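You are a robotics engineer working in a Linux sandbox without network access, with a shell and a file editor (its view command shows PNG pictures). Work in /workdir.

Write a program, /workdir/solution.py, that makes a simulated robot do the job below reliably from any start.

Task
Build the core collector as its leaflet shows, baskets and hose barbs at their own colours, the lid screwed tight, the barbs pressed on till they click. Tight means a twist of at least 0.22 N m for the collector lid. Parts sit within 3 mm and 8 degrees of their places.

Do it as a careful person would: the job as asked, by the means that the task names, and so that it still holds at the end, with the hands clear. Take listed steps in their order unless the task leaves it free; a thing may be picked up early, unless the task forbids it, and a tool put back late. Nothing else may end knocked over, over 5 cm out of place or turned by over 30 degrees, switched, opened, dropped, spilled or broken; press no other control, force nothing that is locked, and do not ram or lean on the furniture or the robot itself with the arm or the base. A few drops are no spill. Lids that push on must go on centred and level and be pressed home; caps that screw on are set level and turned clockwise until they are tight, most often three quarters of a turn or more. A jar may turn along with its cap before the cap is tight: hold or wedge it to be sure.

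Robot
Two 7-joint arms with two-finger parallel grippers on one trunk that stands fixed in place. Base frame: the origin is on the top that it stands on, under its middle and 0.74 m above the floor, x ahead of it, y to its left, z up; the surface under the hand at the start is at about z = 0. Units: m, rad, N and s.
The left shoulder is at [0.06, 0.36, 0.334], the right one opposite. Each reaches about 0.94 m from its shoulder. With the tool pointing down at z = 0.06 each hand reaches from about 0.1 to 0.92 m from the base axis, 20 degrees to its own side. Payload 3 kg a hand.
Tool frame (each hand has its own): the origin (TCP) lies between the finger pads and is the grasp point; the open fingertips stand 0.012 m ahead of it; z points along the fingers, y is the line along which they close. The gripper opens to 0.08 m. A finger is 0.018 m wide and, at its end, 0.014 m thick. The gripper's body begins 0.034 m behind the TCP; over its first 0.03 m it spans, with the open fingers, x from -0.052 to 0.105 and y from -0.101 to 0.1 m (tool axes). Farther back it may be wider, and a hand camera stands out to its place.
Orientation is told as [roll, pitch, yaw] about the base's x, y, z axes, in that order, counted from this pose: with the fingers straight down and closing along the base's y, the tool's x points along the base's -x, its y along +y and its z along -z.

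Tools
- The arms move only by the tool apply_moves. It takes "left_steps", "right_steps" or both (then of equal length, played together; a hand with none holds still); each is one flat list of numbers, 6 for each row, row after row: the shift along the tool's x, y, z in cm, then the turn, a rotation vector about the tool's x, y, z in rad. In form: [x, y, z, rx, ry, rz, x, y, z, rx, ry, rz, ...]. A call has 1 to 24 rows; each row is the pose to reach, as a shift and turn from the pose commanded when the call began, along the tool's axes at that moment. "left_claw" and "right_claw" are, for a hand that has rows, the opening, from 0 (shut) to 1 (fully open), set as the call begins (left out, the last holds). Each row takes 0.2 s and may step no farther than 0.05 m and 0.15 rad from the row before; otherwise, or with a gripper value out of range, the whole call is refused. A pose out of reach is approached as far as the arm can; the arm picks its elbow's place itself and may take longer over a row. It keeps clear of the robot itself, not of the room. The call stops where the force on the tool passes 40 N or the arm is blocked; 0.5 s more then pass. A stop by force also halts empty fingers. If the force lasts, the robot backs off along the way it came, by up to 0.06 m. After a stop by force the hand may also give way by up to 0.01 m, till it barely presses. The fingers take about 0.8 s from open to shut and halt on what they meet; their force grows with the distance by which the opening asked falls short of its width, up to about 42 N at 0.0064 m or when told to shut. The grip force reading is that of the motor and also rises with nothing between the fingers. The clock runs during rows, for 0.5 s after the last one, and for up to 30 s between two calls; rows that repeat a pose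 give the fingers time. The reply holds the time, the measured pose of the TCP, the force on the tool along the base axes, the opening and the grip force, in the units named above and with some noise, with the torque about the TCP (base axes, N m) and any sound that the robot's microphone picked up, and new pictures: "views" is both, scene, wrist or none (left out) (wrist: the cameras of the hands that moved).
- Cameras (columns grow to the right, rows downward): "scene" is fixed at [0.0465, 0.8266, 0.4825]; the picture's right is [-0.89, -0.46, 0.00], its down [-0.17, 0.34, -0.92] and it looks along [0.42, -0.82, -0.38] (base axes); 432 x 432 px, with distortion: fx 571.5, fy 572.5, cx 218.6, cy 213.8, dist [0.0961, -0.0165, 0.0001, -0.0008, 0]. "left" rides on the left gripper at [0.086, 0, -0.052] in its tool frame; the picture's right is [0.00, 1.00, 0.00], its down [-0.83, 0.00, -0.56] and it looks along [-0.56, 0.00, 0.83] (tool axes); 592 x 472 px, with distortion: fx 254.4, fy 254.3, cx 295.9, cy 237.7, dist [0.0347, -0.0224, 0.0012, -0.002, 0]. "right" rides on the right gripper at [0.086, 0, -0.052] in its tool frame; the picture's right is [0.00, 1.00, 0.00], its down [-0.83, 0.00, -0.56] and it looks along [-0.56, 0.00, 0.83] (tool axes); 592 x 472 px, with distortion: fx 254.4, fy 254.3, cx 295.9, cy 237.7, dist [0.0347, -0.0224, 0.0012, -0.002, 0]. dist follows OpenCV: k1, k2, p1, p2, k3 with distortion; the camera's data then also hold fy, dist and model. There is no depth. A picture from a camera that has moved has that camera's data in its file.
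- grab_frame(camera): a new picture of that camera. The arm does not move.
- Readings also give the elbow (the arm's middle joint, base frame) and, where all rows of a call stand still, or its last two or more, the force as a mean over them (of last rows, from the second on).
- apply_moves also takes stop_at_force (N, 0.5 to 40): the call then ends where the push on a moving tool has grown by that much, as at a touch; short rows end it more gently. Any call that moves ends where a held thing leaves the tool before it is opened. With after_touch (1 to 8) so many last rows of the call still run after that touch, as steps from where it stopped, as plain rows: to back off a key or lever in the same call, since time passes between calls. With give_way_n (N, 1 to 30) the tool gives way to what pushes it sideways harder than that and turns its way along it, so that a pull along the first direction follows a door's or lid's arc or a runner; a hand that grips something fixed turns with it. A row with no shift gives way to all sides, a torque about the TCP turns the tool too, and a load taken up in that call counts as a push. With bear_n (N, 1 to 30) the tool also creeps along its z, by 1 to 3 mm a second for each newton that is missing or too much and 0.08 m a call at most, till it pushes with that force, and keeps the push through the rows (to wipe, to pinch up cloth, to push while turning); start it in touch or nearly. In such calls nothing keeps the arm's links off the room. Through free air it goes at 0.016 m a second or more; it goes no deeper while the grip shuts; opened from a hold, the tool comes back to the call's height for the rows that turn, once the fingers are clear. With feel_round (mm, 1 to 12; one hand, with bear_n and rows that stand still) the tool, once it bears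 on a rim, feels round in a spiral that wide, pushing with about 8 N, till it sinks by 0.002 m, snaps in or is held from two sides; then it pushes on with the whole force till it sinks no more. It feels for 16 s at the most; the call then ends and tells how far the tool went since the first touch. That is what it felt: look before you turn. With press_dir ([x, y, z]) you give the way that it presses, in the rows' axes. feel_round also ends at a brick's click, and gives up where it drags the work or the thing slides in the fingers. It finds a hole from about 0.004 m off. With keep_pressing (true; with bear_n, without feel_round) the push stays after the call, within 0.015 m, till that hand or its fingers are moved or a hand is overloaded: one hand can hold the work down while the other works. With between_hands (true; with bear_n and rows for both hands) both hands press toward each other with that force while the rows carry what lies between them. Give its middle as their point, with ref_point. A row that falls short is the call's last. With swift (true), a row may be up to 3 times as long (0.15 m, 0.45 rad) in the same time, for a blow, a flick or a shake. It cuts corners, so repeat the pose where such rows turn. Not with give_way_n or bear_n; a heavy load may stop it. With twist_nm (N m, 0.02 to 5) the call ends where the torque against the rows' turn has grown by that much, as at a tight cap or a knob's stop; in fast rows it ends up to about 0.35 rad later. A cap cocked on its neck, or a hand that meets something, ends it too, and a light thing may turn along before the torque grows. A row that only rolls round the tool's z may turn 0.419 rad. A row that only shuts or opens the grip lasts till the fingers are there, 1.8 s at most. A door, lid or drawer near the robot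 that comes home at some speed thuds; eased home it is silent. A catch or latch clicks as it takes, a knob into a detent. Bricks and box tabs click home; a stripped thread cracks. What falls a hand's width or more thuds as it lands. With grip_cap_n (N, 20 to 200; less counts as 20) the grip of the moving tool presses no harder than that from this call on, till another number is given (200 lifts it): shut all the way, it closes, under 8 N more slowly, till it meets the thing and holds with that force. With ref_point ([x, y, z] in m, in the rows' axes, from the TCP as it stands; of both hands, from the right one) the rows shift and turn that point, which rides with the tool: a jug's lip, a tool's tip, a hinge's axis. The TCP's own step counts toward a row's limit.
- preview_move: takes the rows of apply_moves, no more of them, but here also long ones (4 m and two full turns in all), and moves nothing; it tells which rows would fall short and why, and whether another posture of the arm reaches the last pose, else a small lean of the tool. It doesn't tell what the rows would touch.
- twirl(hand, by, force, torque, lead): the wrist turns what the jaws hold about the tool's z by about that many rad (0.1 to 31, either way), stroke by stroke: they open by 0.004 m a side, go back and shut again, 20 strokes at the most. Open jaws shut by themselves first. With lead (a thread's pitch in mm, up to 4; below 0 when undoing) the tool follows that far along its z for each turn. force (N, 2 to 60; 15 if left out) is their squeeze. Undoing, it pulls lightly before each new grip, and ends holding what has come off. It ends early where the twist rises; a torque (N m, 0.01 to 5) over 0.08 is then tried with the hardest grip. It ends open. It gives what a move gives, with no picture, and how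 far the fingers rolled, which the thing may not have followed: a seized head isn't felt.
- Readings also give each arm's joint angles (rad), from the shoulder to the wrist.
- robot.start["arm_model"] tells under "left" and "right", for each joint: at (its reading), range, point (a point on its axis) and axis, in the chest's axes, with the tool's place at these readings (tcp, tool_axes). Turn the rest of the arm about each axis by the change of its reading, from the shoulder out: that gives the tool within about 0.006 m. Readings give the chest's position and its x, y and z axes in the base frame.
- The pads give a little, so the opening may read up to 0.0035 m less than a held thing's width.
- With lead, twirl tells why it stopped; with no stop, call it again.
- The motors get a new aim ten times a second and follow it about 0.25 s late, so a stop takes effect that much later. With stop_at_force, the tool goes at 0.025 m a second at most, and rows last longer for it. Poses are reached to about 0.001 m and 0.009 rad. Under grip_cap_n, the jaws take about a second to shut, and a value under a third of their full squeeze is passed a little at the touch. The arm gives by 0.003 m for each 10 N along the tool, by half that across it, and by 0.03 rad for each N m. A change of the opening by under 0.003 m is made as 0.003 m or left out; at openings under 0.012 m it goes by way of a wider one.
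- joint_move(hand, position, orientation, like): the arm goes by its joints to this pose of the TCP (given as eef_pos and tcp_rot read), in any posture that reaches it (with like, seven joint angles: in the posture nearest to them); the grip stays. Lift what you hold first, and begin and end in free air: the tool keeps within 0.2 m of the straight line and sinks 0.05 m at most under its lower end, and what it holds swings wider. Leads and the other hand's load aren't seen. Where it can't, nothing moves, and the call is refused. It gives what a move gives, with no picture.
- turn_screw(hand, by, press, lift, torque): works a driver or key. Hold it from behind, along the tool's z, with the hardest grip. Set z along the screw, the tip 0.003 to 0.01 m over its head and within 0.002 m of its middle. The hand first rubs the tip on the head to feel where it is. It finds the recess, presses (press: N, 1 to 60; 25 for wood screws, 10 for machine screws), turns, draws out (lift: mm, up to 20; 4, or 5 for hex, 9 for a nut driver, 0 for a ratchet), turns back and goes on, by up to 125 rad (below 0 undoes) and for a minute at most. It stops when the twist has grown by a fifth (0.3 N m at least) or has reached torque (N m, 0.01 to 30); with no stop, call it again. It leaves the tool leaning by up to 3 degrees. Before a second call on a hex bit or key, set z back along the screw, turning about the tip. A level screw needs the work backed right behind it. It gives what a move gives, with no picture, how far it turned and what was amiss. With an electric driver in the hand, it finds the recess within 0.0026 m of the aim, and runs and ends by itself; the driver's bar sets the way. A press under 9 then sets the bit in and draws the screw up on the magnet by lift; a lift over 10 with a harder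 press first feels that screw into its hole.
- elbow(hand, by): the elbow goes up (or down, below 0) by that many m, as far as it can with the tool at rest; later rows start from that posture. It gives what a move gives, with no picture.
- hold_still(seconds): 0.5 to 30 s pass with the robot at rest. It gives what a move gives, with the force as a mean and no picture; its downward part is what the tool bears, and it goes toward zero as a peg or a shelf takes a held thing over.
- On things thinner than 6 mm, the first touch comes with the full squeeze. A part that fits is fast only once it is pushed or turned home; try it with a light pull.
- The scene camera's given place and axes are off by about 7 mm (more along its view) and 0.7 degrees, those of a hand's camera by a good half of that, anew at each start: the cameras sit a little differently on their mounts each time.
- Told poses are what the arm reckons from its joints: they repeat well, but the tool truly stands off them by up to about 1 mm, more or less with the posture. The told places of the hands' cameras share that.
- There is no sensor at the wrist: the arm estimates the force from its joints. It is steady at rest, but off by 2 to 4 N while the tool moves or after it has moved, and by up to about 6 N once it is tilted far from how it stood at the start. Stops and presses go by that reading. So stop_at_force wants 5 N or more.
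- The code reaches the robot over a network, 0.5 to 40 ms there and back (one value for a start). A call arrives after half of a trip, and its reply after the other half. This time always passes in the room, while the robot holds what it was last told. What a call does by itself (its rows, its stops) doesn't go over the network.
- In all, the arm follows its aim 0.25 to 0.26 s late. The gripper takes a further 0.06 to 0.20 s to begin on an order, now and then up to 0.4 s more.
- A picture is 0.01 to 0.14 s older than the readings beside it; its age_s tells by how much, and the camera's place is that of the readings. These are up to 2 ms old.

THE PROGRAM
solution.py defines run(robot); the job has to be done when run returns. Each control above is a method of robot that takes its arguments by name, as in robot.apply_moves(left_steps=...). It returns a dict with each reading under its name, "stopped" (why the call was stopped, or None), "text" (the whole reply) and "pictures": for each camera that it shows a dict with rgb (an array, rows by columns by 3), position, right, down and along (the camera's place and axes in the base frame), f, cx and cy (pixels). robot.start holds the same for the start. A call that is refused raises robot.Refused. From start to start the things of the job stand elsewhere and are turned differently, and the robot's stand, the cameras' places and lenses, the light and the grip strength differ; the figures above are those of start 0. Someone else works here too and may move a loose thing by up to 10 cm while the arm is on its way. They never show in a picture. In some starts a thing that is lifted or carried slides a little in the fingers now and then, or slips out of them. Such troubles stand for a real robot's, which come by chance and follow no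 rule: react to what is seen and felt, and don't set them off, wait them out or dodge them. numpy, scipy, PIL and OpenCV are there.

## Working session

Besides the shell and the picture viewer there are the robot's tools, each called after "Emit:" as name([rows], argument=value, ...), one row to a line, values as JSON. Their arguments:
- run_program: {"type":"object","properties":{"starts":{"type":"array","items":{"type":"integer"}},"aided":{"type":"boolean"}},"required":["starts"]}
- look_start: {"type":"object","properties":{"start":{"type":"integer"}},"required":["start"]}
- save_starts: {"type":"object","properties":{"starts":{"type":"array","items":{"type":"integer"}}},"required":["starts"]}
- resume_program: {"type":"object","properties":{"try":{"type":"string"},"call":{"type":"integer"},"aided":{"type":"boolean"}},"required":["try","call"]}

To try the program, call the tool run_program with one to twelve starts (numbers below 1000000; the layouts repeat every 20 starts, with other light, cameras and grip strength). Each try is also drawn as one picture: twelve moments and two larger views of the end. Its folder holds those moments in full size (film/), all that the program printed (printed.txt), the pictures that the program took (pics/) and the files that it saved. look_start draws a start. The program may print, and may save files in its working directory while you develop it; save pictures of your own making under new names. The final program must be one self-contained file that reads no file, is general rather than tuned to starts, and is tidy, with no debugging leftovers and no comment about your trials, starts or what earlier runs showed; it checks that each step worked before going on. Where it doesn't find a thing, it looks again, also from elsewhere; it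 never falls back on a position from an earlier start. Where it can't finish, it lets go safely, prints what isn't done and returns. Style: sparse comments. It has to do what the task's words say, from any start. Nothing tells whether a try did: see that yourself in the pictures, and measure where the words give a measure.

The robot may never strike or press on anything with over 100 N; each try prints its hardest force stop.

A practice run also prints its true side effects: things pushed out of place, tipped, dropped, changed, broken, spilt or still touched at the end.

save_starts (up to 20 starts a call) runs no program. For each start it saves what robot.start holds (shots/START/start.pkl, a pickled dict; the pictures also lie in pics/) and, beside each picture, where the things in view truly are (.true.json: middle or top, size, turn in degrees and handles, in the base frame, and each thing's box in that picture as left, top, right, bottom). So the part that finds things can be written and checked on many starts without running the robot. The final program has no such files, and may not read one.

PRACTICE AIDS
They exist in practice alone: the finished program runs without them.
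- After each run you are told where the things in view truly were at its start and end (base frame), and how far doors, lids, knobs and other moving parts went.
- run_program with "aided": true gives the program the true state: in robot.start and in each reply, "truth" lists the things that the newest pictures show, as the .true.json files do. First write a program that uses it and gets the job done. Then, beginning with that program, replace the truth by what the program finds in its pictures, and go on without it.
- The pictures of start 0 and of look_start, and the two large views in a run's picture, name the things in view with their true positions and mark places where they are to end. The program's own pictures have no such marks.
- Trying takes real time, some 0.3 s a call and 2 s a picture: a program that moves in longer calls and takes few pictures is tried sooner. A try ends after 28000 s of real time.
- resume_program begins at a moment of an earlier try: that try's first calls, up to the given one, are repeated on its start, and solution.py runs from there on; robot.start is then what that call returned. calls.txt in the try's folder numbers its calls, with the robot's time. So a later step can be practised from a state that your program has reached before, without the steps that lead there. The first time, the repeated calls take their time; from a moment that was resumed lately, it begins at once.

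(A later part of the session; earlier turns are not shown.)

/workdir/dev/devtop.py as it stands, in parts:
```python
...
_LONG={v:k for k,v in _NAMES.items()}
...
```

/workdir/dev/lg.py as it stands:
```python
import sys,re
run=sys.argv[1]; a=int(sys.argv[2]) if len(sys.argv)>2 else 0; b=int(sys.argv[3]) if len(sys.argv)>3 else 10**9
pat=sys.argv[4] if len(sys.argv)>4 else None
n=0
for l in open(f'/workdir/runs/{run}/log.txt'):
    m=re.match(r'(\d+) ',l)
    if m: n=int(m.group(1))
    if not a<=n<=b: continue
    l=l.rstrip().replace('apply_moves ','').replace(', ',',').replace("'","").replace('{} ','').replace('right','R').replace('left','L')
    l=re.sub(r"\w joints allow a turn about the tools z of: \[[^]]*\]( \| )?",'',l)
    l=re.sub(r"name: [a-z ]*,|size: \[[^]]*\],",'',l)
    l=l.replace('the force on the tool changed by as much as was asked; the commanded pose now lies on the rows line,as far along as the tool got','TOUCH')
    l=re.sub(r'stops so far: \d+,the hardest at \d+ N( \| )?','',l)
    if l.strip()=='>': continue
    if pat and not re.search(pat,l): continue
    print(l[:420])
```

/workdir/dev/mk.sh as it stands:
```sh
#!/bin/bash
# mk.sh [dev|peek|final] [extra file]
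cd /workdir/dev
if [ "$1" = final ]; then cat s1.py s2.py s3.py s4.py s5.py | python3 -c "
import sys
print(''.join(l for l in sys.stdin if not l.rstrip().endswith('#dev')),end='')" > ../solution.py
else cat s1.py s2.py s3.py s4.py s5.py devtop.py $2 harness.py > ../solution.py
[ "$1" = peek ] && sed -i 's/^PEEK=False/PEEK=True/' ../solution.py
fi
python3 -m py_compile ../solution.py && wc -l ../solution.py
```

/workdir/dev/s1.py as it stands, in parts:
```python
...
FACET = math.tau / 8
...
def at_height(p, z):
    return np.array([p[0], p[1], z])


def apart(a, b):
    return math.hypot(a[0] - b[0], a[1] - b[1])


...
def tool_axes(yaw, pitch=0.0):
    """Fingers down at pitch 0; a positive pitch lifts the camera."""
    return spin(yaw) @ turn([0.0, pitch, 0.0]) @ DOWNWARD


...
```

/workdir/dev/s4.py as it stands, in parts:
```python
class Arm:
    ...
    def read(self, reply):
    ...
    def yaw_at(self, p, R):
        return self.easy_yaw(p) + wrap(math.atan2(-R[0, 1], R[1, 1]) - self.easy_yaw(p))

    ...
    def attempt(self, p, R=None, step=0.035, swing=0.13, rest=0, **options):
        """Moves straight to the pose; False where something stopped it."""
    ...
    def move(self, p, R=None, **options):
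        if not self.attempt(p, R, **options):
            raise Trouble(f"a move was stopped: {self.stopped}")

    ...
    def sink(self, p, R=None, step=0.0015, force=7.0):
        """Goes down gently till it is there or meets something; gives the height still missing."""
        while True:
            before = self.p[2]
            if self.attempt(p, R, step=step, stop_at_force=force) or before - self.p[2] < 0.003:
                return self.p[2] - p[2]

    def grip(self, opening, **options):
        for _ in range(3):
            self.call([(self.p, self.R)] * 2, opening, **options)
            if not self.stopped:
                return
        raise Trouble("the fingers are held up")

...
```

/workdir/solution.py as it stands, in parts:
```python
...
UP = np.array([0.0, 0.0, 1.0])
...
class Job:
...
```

View /workdir/v/a6117.png

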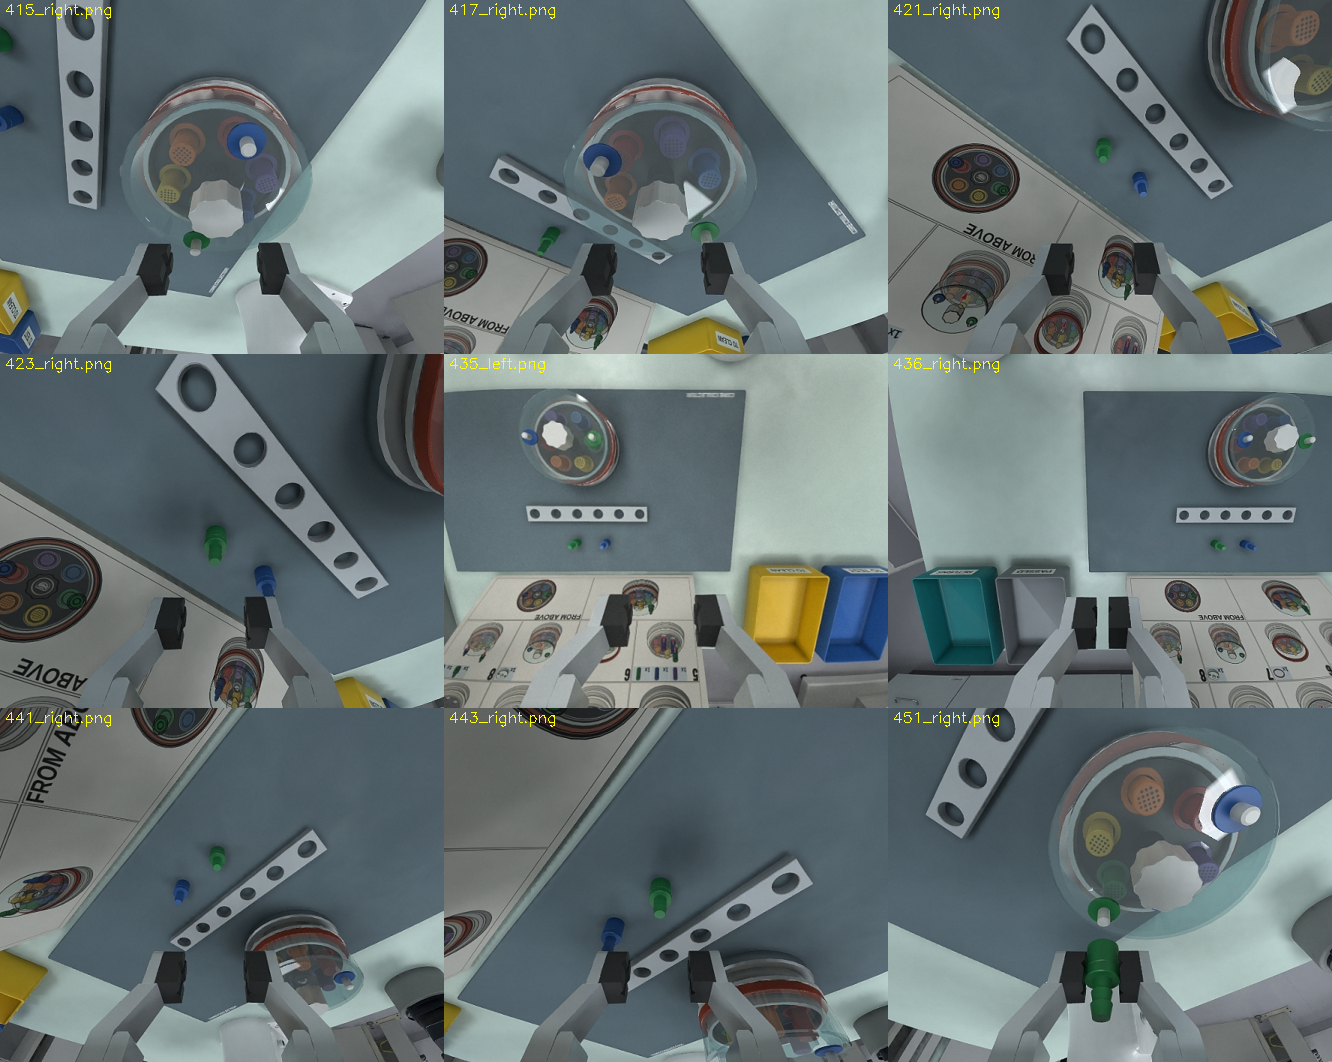

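View /workdir/v/a4075.png

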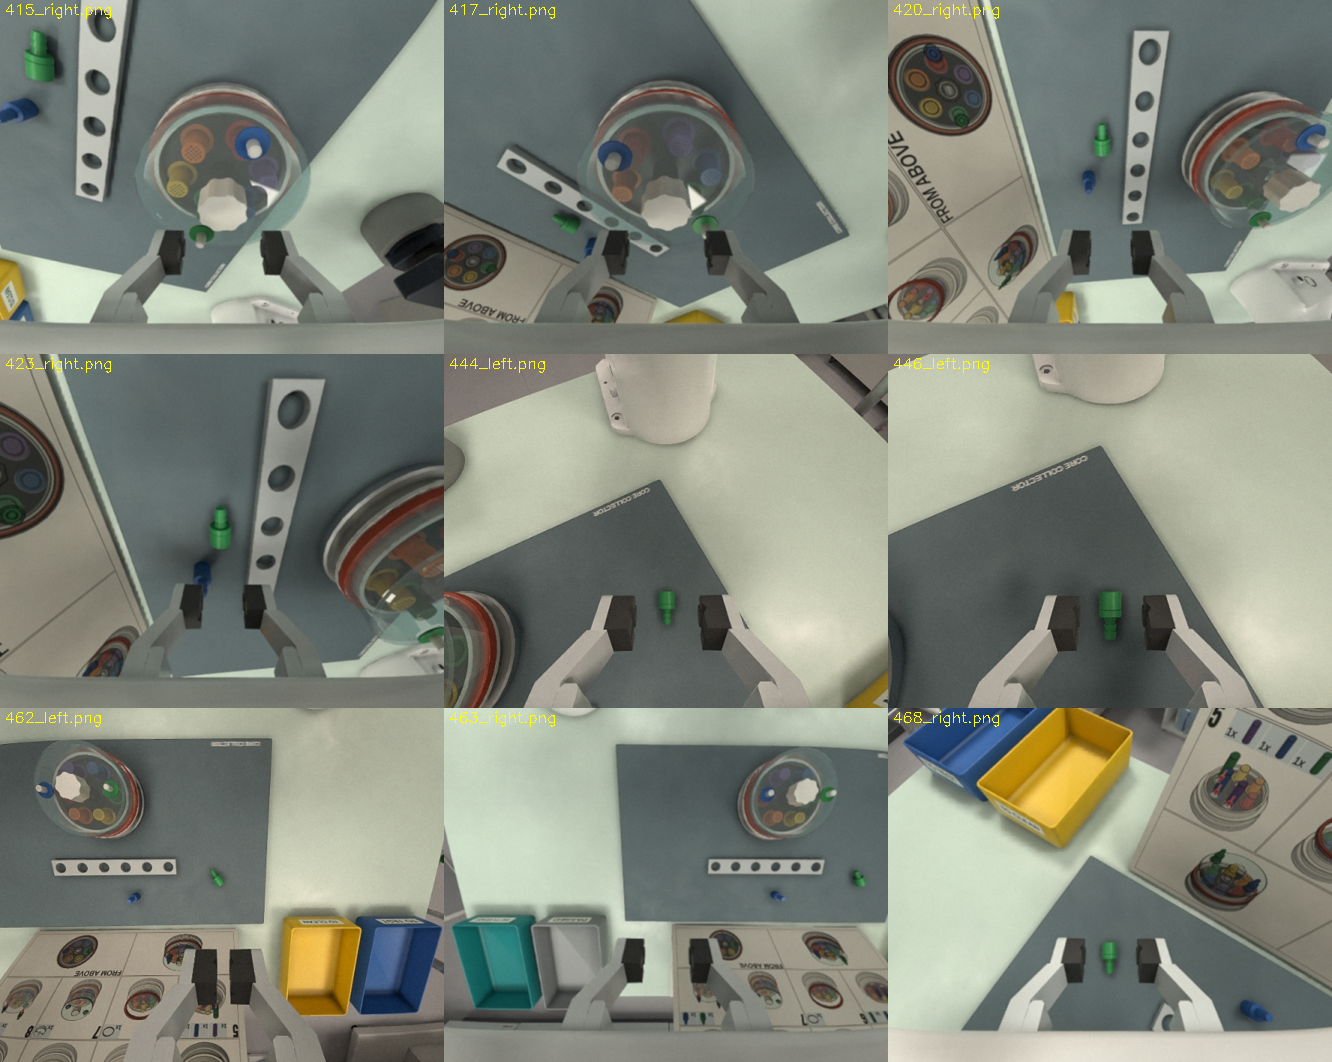

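View /workdir/v/a8159.png

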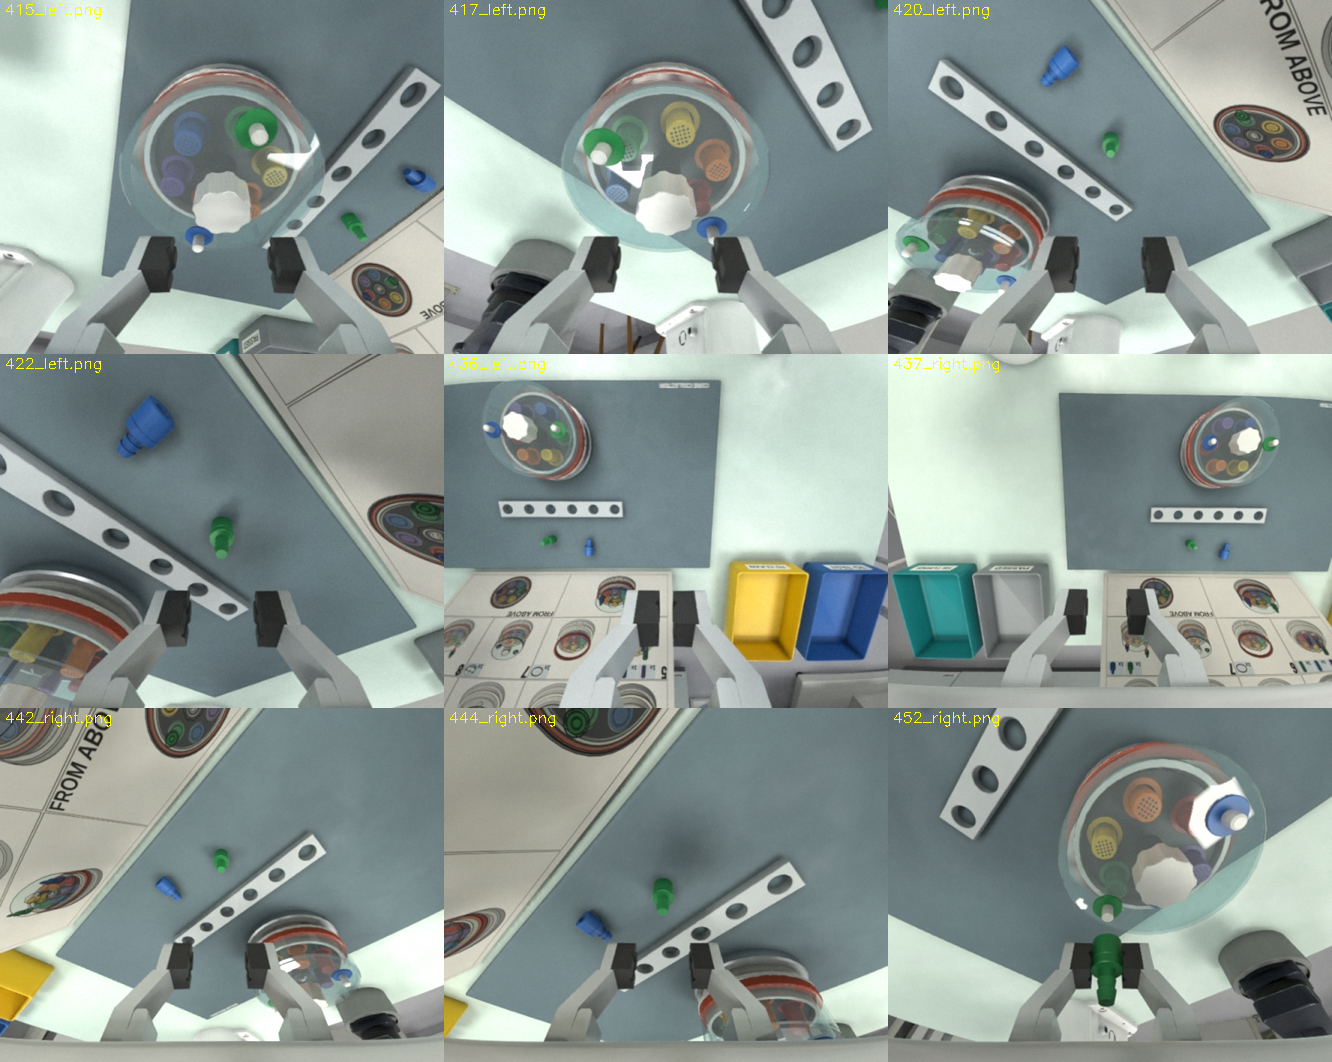

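```bash
cd /workdir; for d in runs/0[1-4]*_start*; do m=$(grep -h "slipped" $d/printed.txt 2>/dev/null | sed 's/: the part has slipped out.//' | tr '\n' ','); [ -n "$m" ] && echo "$d: $m"; done; echo; ls -d runs/0[1-4]*_start* | wc -l; echo; diff <(sed -n '/^def run/,$p' runs/031_start136/solution.py) /dev/null | head -80; grep -n "def grip" -A22 dev/s4.py; grep -n "def top_grasps" -A40 dev/s4.py
```

```text
runs/018_start4: carousel,lid,
runs/019_start1: ring,
runs/019_start12: ring,ring,
runs/019_start16: carousel,red basket,
runs/019_start19: carousel,blue barb,blue barb,
runs/019_start4: green barb,
runs/019_start9: carousel,
runs/024_start1: purple basket,green basket,blue barb,
runs/024_start19: carousel,
runs/025_start10: red basket,
runs/025_start11: red basket,green basket,
runs/028_start121: carousel,carousel,
runs/028_start124: lid,
runs/028_start125: ring,
runs/028_start128: green barb,blue barb,
runs/028_start129: sieve,
runs/030_start138: sieve,
runs/032_start10189: green barb,
runs/032_start12231: sieve,red basket,
runs/039_start307: carousel,ring,
runs/039_start330: lid,
runs/040_start10210: carousel,
runs/040_start11227: carousel,green barb,
runs/040_start12248: green barb,
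runs/040_start4075: green barb,
runs/040_start6117: green barb,
runs/040_start7138: ring,
runs/040_start8159: green barb,
runs/040_start9185: blue barb,

113

1,104d0
< def run(robot):
<     job = Job(robot)
<     try:
<         job.build()
<         print("The collector is built.")
<     except Exception as trouble:
<         print(f"Stopped: {trouble}. Not done: {', '.join(job.missing()) or 'last check of the lid'}.")
<         if not isinstance(trouble, Trouble): raise  #dev
<     job.free_hands()
<     with contextlib.suppress(Trouble):
<         job.arm.rise(0.25)
< 
< 
< _NAMES={'collector cup':'cup','sieve disc':'sieve','basket carousel':'carousel','seal ring':'ring','collector lid':'lid','vacuum hose barb':'blue barb','probe hose barb':'green barb',**{c+' core basket':c+' basket' for c in HOLES}}
< _LONG={v:k for k,v in _NAMES.items()}
< def _show(x):
<     if isinstance(x, Body):
<         s=f"{x.name}({x.p[0]*1e3:.1f},{x.p[1]*1e3:.1f},{x.p[2]*1e3:.1f} t{math.degrees(x.tilt):.0f}"
<         if x.kind in KEYED: s+=f" y{math.degrees(math.atan2(x.R[1,0],x.R[0,0])):.0f}"
<         t=TAP.T.get(_LONG[x.name])
<         if t:
<             h={'sieve':.022,'basket':.046,'lid':.054,'barb':.033}.get(x.kind,x.height)
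<             e=(x.p+x.R[:,2]*h/2-t['centre'])*1e3
<             s+=f" |e {e[0]:.1f},{e[1]:.1f},{e[2]:.1f} T{t['tilt']}"+(f" Y{(t['yaw']+270)%360-180:.0f}" if x.kind in KEYED+('cup',) else '')
<         return s+")"
<     if isinstance(x, np.ndarray): return "["+",".join(f"{v:.1f}" for v in x.ravel())+"]"
<     if isinstance(x, list): return "["+",".join(str(v) for v in x)+"]"
<     return str(round(x,3)) if isinstance(x,float) else str(x)
< def note(*a): TAP.note(*[_show(x) for x in a])
< def tag(t): TAP.tag=t
< PEEK=True
< def peek(arm,*names):
<     if PEEK and TAP.T:
<         TAP.tag='peek'; arm.robot.grab_frame(camera=arm.side)
<         if arm.held: note("peek",arm.carried())
<         for n in names: t=TAP.T[_LONG[n]]; note("true",n,t['centre'],t['yaw'],t['tilt'])
< 
< 
< def run(robot):
<     def step(a, **k):
<         return robot.apply_moves(right_steps=[0, 0, 0, 0, 0, a] * 3, **k)
<     def sweep(label, a, n):
<         out = []
<         for i in range(n):
<             r = step(a)
<             s = f"{r['right_tcp_rot'][2]:.3f}:{r['right_moment'][2]:+.2f}"
<             if i % 4 == 3:
<                 robot.grab_frame(camera="right")
<                 s += f"(L{TAP.T['collector lid']['yaw']:.0f} C{TAP.T['collector cup']['yaw']:.0f})"
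<             out.append(s)
<         note(label, " ".join(out))
<     sweep("open cw", 0.01, 6); sweep("open ccw", -0.01, 6)
<     step(0.0, right_claw=0.0); step(0.0)
<     sweep("shut ccw", -0.008, 20)
<     sweep("shut cw", 0.008, 44)
<     step(0.0, right_claw=0.55)
< 
< 
< import pickle as _pickle, time as _time, traceback as _tb
< class _Tap:
<     def __init__(s, robot):
<         s._r = robot; s.start = robot.start; s.Refused = robot.Refused
<         s.shots = []; s.last = robot.start; s.tag = ""; s.n = 0; s.lines = []
<         s.T = {t["name"]: t for t in robot.start.get("truth", [])}
<     def note(s, *a):
<         s.lines.append("   # " + " ".join(str(x) for x in a))
<     def __getattr__(s, name):
<         f = getattr(s._r, name)
<         def call(*a, **k):
<             s.n += 1
<             brief = {x: (round(v, 4) if isinstance(v, float) else v) for x, v in k.items() if not x.endswith("_steps")}
<             try:
<                 r = f(*a, **k)
<             except Exception as e:
<                 s.lines.append(f"{s.n} {name} {brief} RAISED {e}")
<                 raise
<             s.T.update({t["name"]: t for t in r.get("truth") or []})
<             if "left_eef_pos" in r:
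<                 s.last = r
116:    def grip(self, opening, **options):
117-        for _ in range(3):
118-            self.call([(self.p, self.R)] * 2, opening, **options)
119-            if not self.stopped:
120-                return
121-        raise Trouble("the fingers are held up")
122-
123-    def look(self):
124-        picture = self.call([(self.p, self.R)], views="wrist")["pictures"][self.side]
125-        return View(picture, self.p, self.R, self.width, self.mount, self.gain, self.held and self.carried())
126-
127-    def hold(self, body):
128-        self.held = body.at((body.p - self.p) @ self.R, self.R.T @ body.R)
129-
130-    def carried(self):
131-        return self.held.at(self.p + self.R @ self.held.p, self.R @ self.held.R)
132-
133-    def pose_for(self, goal):
134-        """The tool pose that brings the held part to the goal."""
135-        R = goal.R @ self.held.R.T
136-        return goal.p - R @ self.held.p, R
137-
138-    def park(self):
200:def top_grasps(body):
201-    if body.fallen:
202-        return side_grasps(body) + end_grasps(body)
203-    kind, grasps = KINDS[body.kind], []
204-    for yaw in FACET * np.array([1.5, 2.5, -1.5, -2.5]) if body.kind == "lid" else angles(24):
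205-        point = 0.0622 * heading(yaw + math.pi / 2) if body.kind == "ring" else np.zeros(3)
206-        for side, pitch in itertools.product((0, math.pi) if body.kind == "ring" else (0,), PITCHES[body.kind]):
207-            grasps += [Grasp(point + (kind.hold + 0.007 * abs(pitch)) * UP, tool_axes(yaw + side, pitch), opening,
208-                             (pitch / 0.15) ** 2 + i) for i, opening in enumerate(kind.take)]
209-    return grasps
210-
211-
212-def steep_grasps(body):
213-    """A lying part taken from over its top end, so that tipping the hand stands it up."""
214-    return [low_grasp(body, 0.030 if body.kind == "basket" else 0.005, tool_axes(0.0, STEEP), KINDS[body.kind].take[0])]
215-
216-
217-class Planner:
218-    """Chooses arm, grasp and goal by the arm's posture and the room round the hand."""
219-
220-    def __init__(self, world, arms):
221-        self.world, self.arms, self.failed = world, arms, []
222-
223-    def room(self, points, name):
224-        gaps = [self.world.ground.distance(points).min()]
225-        for body in self.world.others(name):
226-            near = points[np.abs(points - body.middle).max(1) < body.radius + body.height / 2 + 0.02]
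227-            if len(near):
228-                gaps.append(body.distance(near).min())
229-        return min(gaps + [0.02])
230-
231-    def cost(self, arm, body, grasp, opening):
232-        p, R = body.world(grasp.p), body.R @ grasp.R
233-        wrist, strain = arm.posture(p, R)
234-        if strain == math.inf:
235-            return strain
236-        points = np.vstack([p + hand_points(opening) @ R.T, wrist - 0.075 * UP])
237-        room = self.room(points, body.name)
238-        if room < 0.0006 or (points[:, 2] - self.world.ground.height(points)).min() < 0.0003:
239-            return math.inf
240-        return strain + 0.006 / room
```

```bash
cd /workdir; cat dev/devtop.py; cat dev/harness.py; ls dev; cat runs/031_start136/printed.txt | tail -30
```

```text
_NAMES={'collector cup':'cup','sieve disc':'sieve','basket carousel':'carousel','seal ring':'ring','collector lid':'lid','vacuum hose barb':'blue barb','probe hose barb':'green barb',**{c+' core basket':c+' basket' for c in HOLES}}
_LONG={v:k for k,v in _NAMES.items()}
def _show(x):
    if isinstance(x, Body):
        s=f"{x.name}({x.p[0]*1e3:.1f},{x.p[1]*1e3:.1f},{x.p[2]*1e3:.1f} t{math.degrees(x.tilt):.0f}"
        if x.kind in KEYED: s+=f" y{math.degrees(math.atan2(x.R[1,0],x.R[0,0])):.0f}"
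        t=TAP.T.get(_LONG[x.name])
        if t:
            h={'sieve':.022,'basket':.046,'lid':.054,'barb':.033}.get(x.kind,x.height)
            e=(x.p+x.R[:,2]*h/2-t['centre'])*1e3
            s+=f" |e {e[0]:.1f},{e[1]:.1f},{e[2]:.1f} T{t['tilt']}"+(f" Y{(t['yaw']+270)%360-180:.0f}" if x.kind in KEYED+('cup',) else '')
        return s+")"
    if isinstance(x, np.ndarray): return "["+",".join(f"{v:.1f}" for v in x.ravel())+"]"
    if isinstance(x, list): return "["+",".join(str(v) for v in x)+"]"
    return str(round(x,3)) if isinstance(x,float) else str(x)
def note(*a): TAP.note(*[_show(x) for x in a])
def tag(t): TAP.tag=t
PEEK=False
def peek(arm,*names):
    if PEEK and TAP.T:
        TAP.tag='peek'; arm.robot.grab_frame(camera=arm.side)
        if arm.held: note("peek",arm.carried())
        for n in names: t=TAP.T[_LONG[n]]; note("true",n,t['centre'],t['yaw'],t['tilt'])


import pickle as _pickle, time as _time, traceback as _tb
class _Tap:
    def __init__(s, robot):
        s._r = robot; s.start = robot.start; s.Refused = robot.Refused
        s.shots = []; s.last = robot.start; s.tag = ""; s.n = 0; s.lines = []
        s.T = {t["name"]: t for t in robot.start.get("truth", [])}
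    def note(s, *a):
        s.lines.append("   # " + " ".join(str(x) for x in a))
    def __getattr__(s, name):
        f = getattr(s._r, name)
        def call(*a, **k):
            s.n += 1
            brief = {x: (round(v, 4) if isinstance(v, float) else v) for x, v in k.items() if not x.endswith("_steps")}
            try:
                r = f(*a, **k)
            except Exception as e:
                s.lines.append(f"{s.n} {name} {brief} RAISED {e}")
                raise
            s.T.update({t["name"]: t for t in r.get("truth") or []})
            if "left_eef_pos" in r:
                s.last = r
                for side in ("left", "right"):
                    if side + "_steps" in k or k.get("hand") == side:
                        rows = len(k.get(side + "_steps", [])) // 6
                        s.lines.append(f"{s.n} t{r['t']:.1f} {name} {side} rows{rows} {brief} p{r[side+'_eef_pos']} r{r[side+'_tcp_rot']} F{r[side+'_ft_force']} M{r[side+'_moment']} w{r[side+'_width']} g{r[side+'_grasp_force']} q{[round(x,1) for x in r[side+'_joint angles']]}")
                txt = [l for l in r["text"].split("\n") if l and not l.startswith(("left_", "right_", "t:", "chest"))]
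                if txt and txt != ["Done."]: s.lines.append("      > " + " | ".join(txt)[:700])
            for cam, pic in (r.get("pictures") or {}).items():
                s.lines.append(f"{s.n} picture {len(s.shots)} {cam} {s.tag}")
                s.shots.append((s.tag, cam, pic, {x: v for x, v in s.last.items() if x not in ("pictures", "truth")}, dict(s.T)))
            return r
        return call
_inner = run
def run(robot):
    tap = _Tap(robot)
    global TAP
    TAP = tap
    try:
        _inner(tap)
    except Exception:
        tap.lines.append(_tb.format_exc()); print(_tb.format_exc()[-600:])
    finally:
        open("log.txt", "w").write("\n".join(tap.lines) + "\n")
        for sh in tap.shots:
            sh[2]["png"] = cv2.imencode(".png", sh[2]["rgb"])[1]
        _pickle.dump([(a, b, {k: v for k, v in c.items() if k != "rgb"}, d, e) for a, b, c, d, e in tap.shots], open("shots.pkl", "wb"))
ba.py
bak
bak2
bak3
bak4
base0.py
c1.py
c6105.pkl
cal0.npy
cal_003_start0_right.npy
cal_004_start1_left.npy
cal_004_start1_right.npy
cal_004_start6_left.npy
cal_004_start6_right.npy
cupfit.npy
cupm.py
d1.py
d2.py
devtop.py
e1.py
e10.py
e11.py
e12.py
e13.py
e14.py
e15.py
e16.py
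e2.py
e3.py
e4.py
e5.py
e6.py
e7.py
e8.py
e9.py
ed.py
final_a.py
harness.py
kin.py
lay.py
lay2.py
lg.py
m1.py
m2.py
m3.py
m4.py
m5.py
mk.sh
mont.py
motion.py
o0.pkl
o0.txt
o1.pkl
o1.txt
o42.pkl
off.py
rep.sh
rp.py
s1.py
s2.py
s3.py
s4.py
s5.py
scr.py
seg.py
sh.py
t1.py
t10.py
t11.py
t12.py
t13.py
t14.py
t15.py
t16.py
t17.py
t18.py
t19.py
t2.py
t3.py
t30.py
t31.py
t32.py
t4.py
t40.py
t41.py
t42.py
t43.py
t44.py
t45.py
t5.py
t6.py
t7.py
t8.py
t9.py
tl.py
vw.py
x1.py
x2.py
x3.py
```

```bash
cd /workdir; cat runs/040_start6117/pics/423_right.json | head -c 900; echo; grep -n "near green barb" -A14 runs/039_start9168/log.txt | cut -c1-230 | head -40; sed -n 385,412p runs/040_start6117/calls.txt; cat dev/rep.sh; cat dev/x3.py | head -60
```

```text
{"position": [0.3887, 0.0114, 0.1373], "right": [-0.7047, 0.7095, -0.0035], "down": [0.5868, 0.5856, 0.5593], "along": [0.3988, 0.392, -0.829], "f": 254.4, "cx": 295.9, "cy": 237.7, "fy": 254.3, "dist": [0.0347, -0.0224, 0.0012, -0.002, 0], "model": "radial", "age_s": 0.03}
1038:404 picture 96 left near green barb
1039-405 t562.5 apply_moves left rows4 {} p[0.4635, -0.1271, 0.0848] r[-0.002, -0.25, -0.817] F[-0.3, 0.4, 0.5] M[-0.1, -0.04, 0.12] w0.0303 g0.1 q[0.6, 0.6, 0.3, 2.1, -0.5, 0.3, 0.4]
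1040-      > left joints allow a turn about the tool's z of: [4.538, -2.793]
1041-406 t563.2 apply_moves left rows1 {'views': 'wrist'} p[0.4631, -0.1271, 0.085] r[-0.002, -0.25, -0.817] F[-0.1, 0.6, 0.4] M[-0.08, -0.03, 0.08] w0.0303 g0.1 q[0.6, 0.6, 0.3, 2.1, -0.5, 0.3, 0.4]
1042-      > left joints allow a turn about the tool's z of: [4.538, -2.793]
1043:406 picture 97 left near green barb
1044-   # best green barb(468.7,-135.6,16.6 t90 |e -0.7,0.3,0.6 T90) 0.92
1045-   # best green barb(468.8,-136.0,16.6 t90 |e -0.4,0.2,0.6 T90) 0.89
1046-407 t564.2 apply_moves left rows1 {} p[0.4611, -0.1284, 0.085] r[0.007, -0.255, -0.827] F[0.7, 0.3, -0.2] M[-0.02, -0.04, -0.04] w0.0303 g0.0 q[0.6, 0.6, 0.3, 2.1, -0.5, 0.3, 0.4]
1047-      > left joints allow a turn about the tool's z of: [4.538, -2.793]
1048-408 t567.3 apply_moves left rows13 {'stop_at_force': 8} p[0.4618, -0.1276, 0.033] r[-0.002, -0.25, -0.828] F[0.1, -0.8, 0.6] M[-0.03, -0.06, 0.21] w0.0303 g0.1 q[0.6, 0.7, 0.2, 2.0, -0.5, 0.2, 0.5]
1049-      > left joints allow a turn about the tool's z of: [4.538, -2.793]
1050-409 t568.8 apply_moves left rows5 {'stop_at_force': 7.0} p[0.4614, -0.1277, 0.0228] r[-0.002, -0.25, -0.828] F[-0.7, 0.3, 0.8] M[-0.05, -0.1, 0.14] w0.0303 g0.1 q[0.7, 0.7, 0.2, 2.0, -0.5, 0.2, 0.5]
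1051-      > left joints allow a turn about the tool's z of: [4.538, -2.793]
1052-410 t570.1 apply_moves left rows2 {'left_claw': 0.0} p[0.4614, -0.1277, 0.0228] r[-0.002, -0.25, -0.828] F[-0.7, 0.2, 0.8] M[-0.07, -0.09, 0.15] w0.0156 g40.2 q[0.7, 0.7, 0.2, 2.0, -0.5, 0.2, 0.5]
1053-      > left joints allow a turn about the tool's z of: [4.538, -2.793]
1054-411 t571.8 apply_moves left rows6 {'stop_at_force': 12} p[0.4613, -0.1283, 0.0534] r[-0.002, -0.25, -0.828] F[-1.2, 0.3, -1.2] M[-0.11, -0.2, -0.17] w0.0156 g40.1 q[0.6, 0.7, 0.2, 2.0, -0.5, 0.2, 0.4]
1055-      > left joints allow a turn about the tool's z of: [4.538, -2.793]
1056-412 t573.3 apply_moves left rows4 {} p[0.4615, -0.1286, 0.1301] r[-0.002, -0.25, -0.828] F[-1.5, -0.5, -1.3] M[-0.02, -0.3, 0.07] w0.0156 g40.3 q[0.5, 0.5, 0.4, 2.1, -0.4, 0.4, 0.4]
1057-      > left joints allow a turn about the tool's z of: [4.363, -2.618]
--
1092:429 picture 98 right near green barb
1093-430 t613.4 apply_moves right rows4 {} p[0.2962, -0.2906, 0.0856] r[0.011, 0.907, 0.284] F[-0.2, -0.2, -0.7] M[-0.19, -0.29, -0.16] w0.0299 g0.0 q[-0.3, 0.3, 0.5, 2.6, -0.1, 1.2, 0.1]
1094-      > right joints allow a turn about the tool's z of: [1.92, -4.712]
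1095-431 t614.1 apply_moves right rows1 {'views': 'wrist'} p[0.2961, -0.2905, 0.0856] r[0.011, 0.906, 0.284] F[-0.4, -0.4, -0.6] M[-0.18, -0.3, -0.16] w0.0299 g0.1 q[-0.3, 0.3, 0.5, 2.6, -0.1, 1.2, 0.1]
1096-      > right joints allow a turn about the tool's z of: [1.92, -4.712]
1097:431 picture 99 right near green barb
1098-   # best green barb(282.9,-295.3,16.6 t90 |e -0.3,-0.3,0.6 T90) 0.86
1099-   # best green barb(282.9,-295.3,16.6 t90 |e -0.3,-0.4,0.6 T90) 0.86
1100-432 t615.1 apply_moves right rows1 {} p[0.2974, -0.291, 0.0856] r[-0.003, 0.906, 0.305] F[-0.4, -0.8, -0.8] M[-0.08, -0.29, -0.24] w0.0299 g0.1 q[-0.2, 0.3, 0.5, 2.6, -0.1, 1.2, 0.1]
1101-      > right joints allow a turn about the tool's z of: [1.92, -4.712]
1102-433 t618.2 apply_moves right rows13 {'stop_at_force': 8} p[0.2959, -0.2914, 0.0339] r[-0.004, 0.906, 0.304] F[-0.4, 0.5, 0.8] M[0.07, -0.18, -0.16] w0.0299 g0.0 q[-0.2, 0.5, 0.4, 2.5, -0.2, 1.1, 0.2]
1103-      > right joints allow a turn about the tool's z of: [2.094, -4.538]
1104-434 t619.9 apply_moves right rows6 {'stop_at_force': 7.0} p[0.2969, -0.2913, 0.0242] r[-0.004, 0.906, 0.295] F[-0.2, 0.3, -0.3] M[-0.04, -0.37, -0.15] w0.0299 g0.0 q[-0.2, 0.5, 0.4, 2.5, -0.2, 1.1, 0.2]
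1105-      > right joints allow a turn about the tool's z of: [2.094, -4.538]
1106-435 t621.2 apply_moves right rows2 {'right_claw': 0.0} p[0.2962, -0.2917, 0.0241] r[-0.003, 0.914, 0.297] F[-0.2, 0.4, 0.5] M[0.01, -0.38, -0.05] w0.0156 g39.3 q[-0.2, 0.5, 0.4, 2.5, -0.2, 1.1, 0.2]
1107-      > right joints allow a turn about the tool's z of: [2.094, -4.538]
1108-436 t622.9 apply_moves right rows6 {'stop_at_force': 12} p[0.296, -0.2912, 0.0541] r[-0.003, 0.914, 0.297] F[0.3, 0.4, -1.3] M[-0.16, -0.1, -0.13] w0.0156 g40.4 q[-0.2, 0.4, 0.5, 2.6, -0.2, 1.2, 0.2]
1109-      > right joints allow a turn about the tool's z of: [2.094, -4.538]
1110-437 t624.2 apply_moves right rows4 {} p[0.2959, -0.2909, 0.1297] r[-0.002, 0.914, 0.297] F[-0.1, 1.0, -0.3] M[0.02, -0.34, -0.28] w0.0156 g40.4 q[-0.2, 0.1, 0.5, 2.6, -0.1, 1.4, 0.1]
385 574.0 s apply_moves
386 576.7 s apply_moves
387 578.3 s apply_moves
388 579.0 s apply_moves
389 579.8 s apply_moves
390 584.2 s apply_moves
391 586.3 s apply_moves
392 591.0 s apply_moves
393 591.7 s apply_moves
394 593.0 s apply_moves
395 593.7 s apply_moves
396 594.7 s apply_moves
397 597.9 s apply_moves
398 599.4 s apply_moves
399 600.5 s apply_moves
400 602.2 s apply_moves
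401 603.5 s apply_moves
402 605.2 s apply_moves
403 605.9 s apply_moves
404 606.8 s apply_moves
405 607.9 s apply_moves
406 608.6 s apply_moves
407 609.9 s apply_moves
408 610.8 s apply_moves
409 611.5 s apply_moves
410 614.1 s apply_moves
411 615.8 s apply_moves
412 617.3 s apply_moves
#!/bin/bash
# rep.sh run : compact report
python3 /workdir/dev/lg.py $1 0 9999 '#|>' 2>/dev/null | grep -v -E "${2:- best | peek | follow | entry |TOUCH|# true|torque grew}" | sed 's/^ *# //; s/ basket//g' | cut -c1-${3:-150}

def screw2(self, loosely, cap, span, recentre, fast=0.13):
    arm = self.arm
    axis, low, turned, stops, FZ = arm.p, arm.easy_yaw(arm.p) - 1.6, 0.0, 0, []
    while stops < 2:
        if turned > LID_TURN + 4:
            return 'not tight'
        yaw, firm = arm.yaw_at(arm.p, arm.R), turned > loosely - 0.1
        if yaw < low + 0.8:
            yaw += FACET * math.floor((low + 3.3 - yaw) / FACET)
        p = at_height(arm.p if recentre and turned else axis, max(axis[2] - LID_LEAD * turned, LID_TIGHT + KINDS["lid"].hold))
        arm.grip(KINDS["lid"].release)
        for _ in range(2):
            arm.move(p, tool_axes(yaw), swing=0.25)
        arm.grip(0.0 if firm or not span else span, grip_cap_n=cap); FZ.append(arm.force[2])
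        stroke = 0.7 if firm else min(yaw - low, loosely - turned)
        free = arm.attempt(arm.p - LID_LEAD * stroke * UP, spin(-stroke) @ arm.R, swing=0.03 if firm else fast, twist_nm=LID_TWIST)
        FZ.append(arm.force[2])
        stroke = yaw - arm.yaw_at(arm.p, arm.R)
        turned += stroke
        stops = 0 if free or not firm else 1 if stroke > 0.2 else stops + 1
        if not free and stroke < 0.2:
            loosely = 0.0
        note("stroke", round(math.degrees(turned)), free, stops, arm.force, arm.width)
    arm.grip(KINDS["lid"].release)
    return f'turned {math.degrees(turned):.0f} n {len(FZ)//2} rms {np.sqrt(np.mean(np.square(FZ))):.1f} max {np.abs(FZ).max():.0f}'

def run(robot):
    job = Job(robot); arm = job.arm = job.arms[0]
    def T(n): return robot.T[_LONG[n]]
    def st(t):
        peek(job.arm); print(t, '| lid', T('lid')['centre'], T('lid')['yaw'], 'cup', T('cup')['yaw'], [l for l in robot.last['text'].splitlines() if l.startswith('stops')])
    def goto(arm):
        for a in job.arms:
            if a is not arm and a.p[0] < 0.4 and abs(a.p[1]) < 0.3: a.grip(0.044); a.move(a.p + 0.04 * UP); a.parked = False; a.park()
        job.arm = arm
        if arm.p[2] > 0.2: arm.parked = True; arm.unpark()
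        robot.grab_frame(camera="scene")
        c = np.array(T('lid')['centre']); ly = math.radians(T('lid')['yaw'] + 90) + FACET / 2
        yaw = ly + FACET * round((arm.easy_yaw(c) + 1.2 - ly) / FACET)
        arm.move(at_height(c, max(arm.p[2], 0.14)) if apart(arm.p, c) < 0.02 else at_height(c, 0.15), tool_axes(yaw), opening=0.046)
        arm.move(c + 0.0235 * UP, tool_axes(yaw), step=0.005); arm.move(c + 0.0235 * UP, tool_axes(yaw))
    def undo():
        arm = job.arms[1]; goto(arm); axis = arm.p; y = arm.yaw_at(arm.p, arm.R) - 3 * FACET
        for k in range(4):
            arm.grip(0.044); 
            for _ in range(2): arm.move(axis + LID_LEAD * 2.356 * k * UP, tool_axes(y), swing=0.25)
            arm.grip(0.0, grip_cap_n=24)
            s = 2.356 if k < 3 else 1.57
            arm.attempt(arm.p + LID_LEAD * s * UP, spin(s) @ arm.R, swing=0.1)
        arm.grip(0.044); arm.move(arm.p + 0.04 * UP)
    arm.grip(0.0, grip_cap_n=20)
    arm.sink(at_height(arm.p, 0.1005), step=0.0015, force=7); arm.grip(0.044); arm.move(arm.p + 0.04 * UP)
    for k, (side, cap, span, rec) in enumerate(VARIANTS):
        if k: undo()
        goto(job.arms[side]); st('  before')
        try: res = screw2(job, (LID_TURN if k == 0 else 8.6) - 0.4, cap, span, rec)
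        except Trouble as t: res = str(t)
        job.arm.grip(0.044); job.arm.move(job.arm.p + 0.04 * UP); st(f'{job.arm.side} cap {cap} span {span} rec {rec}: {res}')
VARIANTS = [(1, 20, 0, False), (1, 28, KNOB_SPAN, False), (1, 20, 0, True), (0, 20, 0, True), (0, 20, KNOB_SPAN, True), (1, 20, KNOB_SPAN, False)]
```

```bash
cd /workdir/dev; cp ../solution.py final_b.py; cmp final_b.py ../runs/040_start6117/solution.py && echo same
cat > x4.py <<'EOF'

def run(robot):
    s = robot.start
    show = lambda r: print(round(r['t'], 1), r['right_eef_pos'], r['right_tcp_rot'], 'F', r['right_ft_force'], 'w', r['right_width'], 'g', r['right_grasp_force'])
    def barb():
        robot.grab_frame(camera="right"); t = TAP.T.get('probe hose barb'); print('   barb', t and (t['centre'], t['tilt']))
    show(s); barb()
    job = Job(robot); arm = job.arms[1]
    arm.attempt(arm.p + 0.03 * UP, step=0.005, stop_at_force=12); show(robot.last); barb()
    arm.attempt(arm.p + 0.03 * UP, step=0.02); show(robot.last); barb()
EOF
./mk.sh dev x4.py; sed -n 1,30p s4.py
```

```text
same
1630 ../solution.py


class Arm:
    def __init__(self, robot, side):
        self.robot, self.side = robot, side
        self.sign = 1 if side == "left" else -1
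        self.shoulder = np.array(robot.start["chest position"]) + [0.06, 0.36 * self.sign, 0.0]
        self.other_shoulder = self.shoulder * [1, -1, 1]
        self.mount, self.gain = np.zeros(6), np.ones(3)
        self.held, self.parked, self.clicked = None, False, False
        self.read(robot.start)

    def read(self, reply):
        self.p = np.array(reply[self.side + "_eef_pos"], float)
        self.R = Rotation.from_euler("xyz", reply[self.side + "_tcp_rot"]).as_matrix() @ DOWNWARD
        self.force = np.array(reply[self.side + "_ft_force"], float)
        self.width = reply[self.side + "_width"]
        self.twisted = abs(reply[self.side + "_joint angles"][2]) > 1.6
        self.stopped = reply["stopped"]
        self.short = "out of reach" in reply["text"]
        self.clicked |= any("heard" in line and "snap" in line for line in reply["text"].splitlines())

    def bearing(self, p):
        return math.atan2(p[1] - self.shoulder[1], p[0] - self.shoulder[0])

    def easy_yaw(self, p):
        """The yaw at which the last joint stands in the middle of its range."""
        return self.bearing(p) - self.sign * 0.785

    def yaw_at(self, p, R):
```

Emit:
resume_program(try="040_start6117", call=399, aided=true)

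```text
start 6117: the program ran to its end; ended at 603 s after 5 calls; force stops 0; side effects: core probe is still touched; picture: runs/041_start6117/film.png
truly, at the start (base frame, m): sieve disc middle [0.274, 0.413, 0.017], turned 2.0 degrees; basket carousel middle [0.425, 0.385, 0.02], turned 13.0 degrees; red core basket middle [0.39, 0.08, 0.031], turned -90.0 degrees; orange core basket middle [0.363, 0.249, 0.031], turned -40.0 degrees; yellow core basket middle [0.312, 0.003, 0.031], turned 145.0 degrees; green core basket middle [0.39, 0.16, 0.031], turned -90.0 degrees; blue core basket middle [0.425, 0.022, 0.031], turned -149.0 degrees; purple core basket middle [0.39, 0.12, 0.031], turned -90.0 degrees; seal ring middle [0.265, -0.105, 0.012], turned -90.0 degrees; collector lid middle [0.412, -0.166, 0.035], turned 92.0 degrees; vacuum hose barb middle [0.45, 0.13, 0.025], turned -90.0 degrees; probe hose barb middle [0.45, 0.07, 0.025], turned -90.0 degrees; yellow sorting bin middle [0.6, 0.495, 0.028], turned -90.0 degrees; core collector leaflet middle [0.62, 0.1, 0.133], turned -90.0 degrees; blue sorting bin middle [0.6, 0.65, 0.028], turned -90.0 degrees; core collector board middle [0.345, 0.1, 0.009], turned -90.0 degrees
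truly, at the end (base frame, m): basket carousel middle [0.27, 0.099, 0.054], turned -91.0 degrees; red core basket middle [0.269, 0.064, 0.047], turned -90.0 degrees; orange core basket middle [0.301, 0.081, 0.047], turned -24.0 degrees; yellow core basket middle [0.302, 0.117, 0.047], turned 101.0 degrees; green core basket middle [0.271, 0.135, 0.047], turned -134.0 degrees; blue core basket middle [0.239, 0.119, 0.047], turned -149.0 degrees; purple core basket middle [0.239, 0.082, 0.047], turned -135.0 degrees; seal ring middle [0.27, 0.101, 0.042], turned -90.0 degrees; collector lid middle [0.27, 0.1, 0.073], turned -91.0 degrees; vacuum hose barb middle [0.45, 0.13, 0.025], turned -90.0 degrees; probe hose barb middle [0.449, 0.071, 0.084], turned -88.0 degrees; core collector board middle [0.345, 0.1, 0.009], turned -90.0 degrees; core collector leaflet middle [0.62, 0.1, 0.133], turned -90.0 degrees; collector cup middle [0.27, 0.1, 0.038], turned -90.0 degrees; grey sorting bin middle [0.6, -0.295, 0.028], turned -90.0 degrees; blue sorting bin middle [0.6, 0.65, 0.028], turned -90.0 degrees
600.5 [0.4495, 0.0706, 0.0256] [0.004, -0.004, 2.353] F [-0.2, -0.2, -0.6] w 0.0162 g 36.9
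   barb ([0.45, 0.071, 0.025], 0)
602.2 [0.4499, 0.0711, 0.0555] [0.004, -0.004, 2.353] F [0.1, 0.5, -0.5] w 0.0162 g 37.5
   barb ([0.45, 0.071, 0.055], 0)
603.1 [0.4492, 0.0706, 0.085] [0.005, -0.004, 2.353] F [-0.7, 0.2, -0.6] w 0.0162 g 37.0
   barb ([0.449, 0.071, 0.084], 0)
```

```bash
cd /workdir/dev; cat > x5.py <<'EOF'

def run(robot):
    job = Job(robot)
    arm = min(job.arms, key=lambda a: a.p[2] + apart(a.p, [0.27, 0.0]))
    def T(n): return robot.T[_LONG[n]]
    robot.grab_frame(camera=arm.side)
    c = np.array(T('lid')['centre']); ly = math.radians(T('lid')['yaw'] + 90)
    yaw = min((ly + FACET * k for k in (1.5, 2.5, -1.5, -2.5, 5.5, 6.5, -5.5, -6.5)), key=lambda y: abs(y - arm.yaw_at(arm.p, arm.R)))
    arm.move(at_height(c, 0.16), tool_axes(yaw), opening=0.046)
    arm.sink(c + 0.0235 * UP, tool_axes(yaw), step=0.004); arm.move(c + 0.0235 * UP, tool_axes(yaw))
    def sweep(label, a, n):
        out = []
        for i in range(n):
            r = robot.apply_moves(**{arm.side + '_steps': [0, 0, 0, 0, 0, a] * 3}); arm.read(r)
            s = f"{r[arm.side + '_moment'][2]:+.2f}"
            if i % 4 == 3:
                robot.grab_frame(camera=arm.side)
                s += f"(w{math.degrees(r[arm.side + '_tcp_rot'][2]):.1f} L{T('lid')['yaw']:.0f} C{T('cup')['yaw']:.0f})"
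            out.append(s)
        print(label, " ".join(out))
    sweep("open cw", 0.01, 4); sweep("open ccw", -0.01, 4)
    arm.grip(0.0, grip_cap_n=30); print(arm.side, arm.width, arm.force)
    sweep("shut ccw", -0.008, 28)
    arm.grip(0.044, grip_cap_n=200); arm.move(arm.p + 0.04 * UP)
EOF
./mk.sh dev x5.py
```

```text
1644 ../solution.py
```

Emit:
resume_program(try="040_start7138", call=499, aided=true)

```text
start 7138: the program ran to its end; ended at 775 s after 52 calls; force stops 0; side effects: none; picture: runs/042_start7138/film.png
truly, at the start (base frame, m): sieve disc middle [0.259, 0.263, 0.019], turned 8.0 degrees; basket carousel middle [0.417, 0.306, 0.02], turned 144.0 degrees; red core basket middle [0.416, 0.056, 0.031], turned 131.0 degrees; orange core basket middle [0.414, 0.202, 0.031], turned 96.0 degrees; yellow core basket middle [0.421, -0.005, 0.031], turned -91.0 degrees; green core basket middle [0.39, 0.16, 0.031], turned -90.0 degrees; blue core basket middle [0.361, 0.031, 0.031], turned 108.0 degrees; purple core basket middle [0.39, 0.12, 0.031], turned -90.0 degrees; seal ring middle [0.265, -0.105, 0.012], turned -90.0 degrees; collector lid middle [0.412, -0.171, 0.035], turned 2.0 degrees; vacuum hose barb middle [0.45, 0.13, 0.025], turned -90.0 degrees; probe hose barb middle [0.45, 0.07, 0.025], turned -90.0 degrees; core collector leaflet middle [0.622, 0.106, 0.133], turned -90.0 degrees; yellow sorting bin middle [0.6, 0.495, 0.028], turned -90.0 degrees; grey sorting bin middle [0.6, -0.295, 0.028], turned -90.0 degrees; core collector board middle [0.345, 0.1, 0.009], turned -90.0 degrees
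truly, at the end (base frame, m): basket carousel middle [0.271, 0.099, 0.054], turned -89.0 degrees; red core basket middle [0.271, 0.063, 0.047], turned 131.0 degrees; orange core basket middle [0.302, 0.082, 0.047], turned 96.0 degrees; yellow core basket middle [0.301, 0.118, 0.047], turned -91.0 degrees; green core basket middle [0.27, 0.135, 0.047], turned -90.0 degrees; blue core basket middle [0.239, 0.116, 0.047], turned 108.0 degrees; purple core basket middle [0.24, 0.081, 0.047], turned -135.0 degrees; seal ring middle [0.271, 0.099, 0.042], turned -90.0 degrees; collector lid middle [0.27, 0.1, 0.073], turned -77.0 degrees; vacuum hose barb middle [0.281, 0.055, 0.099], turned -77.0 degrees; probe hose barb middle [0.26, 0.144, 0.099], turned -64.0 degrees; collector cup middle [0.27, 0.1, 0.038], turned -90.0 degrees; core collector board middle [0.345, 0.1, 0.009], turned -90.0 degrees; core collector leaflet middle [0.622, 0.106, 0.133], turned -90.0 degrees; blue sorting bin middle [0.6, 0.65, 0.028], turned -90.0 degrees
open cw +0.06 +0.07 +0.02 +0.02(w110.5 L-90 C-90)
open ccw +0.04 +0.06 +0.08 +0.10(w112.5 L-90 C-90)
right 0.0312 [ 1.1 -1.1  0.2]
shut ccw -0.17 -0.30 -0.36 -0.33(w113.8 L-89 C-90) -0.13 -0.10 -0.11 -0.04(w116.4 L-87 C-90) +0.12 +0.11 +0.06 +0.09(w118.2 L-85 C-90) +0.11 +0.12 +0.13 +0.22(w119.6 L-83 C-90) +0.14 +0.13 +0.17 +0.20(w121.6 L-81 C-90) +0.19 +0.27 +0.25 +0.27(w123.6 L-79 C-90) +0.27 +0.24 +0.21 +0.29(w125.6 L-77 C-90)
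```

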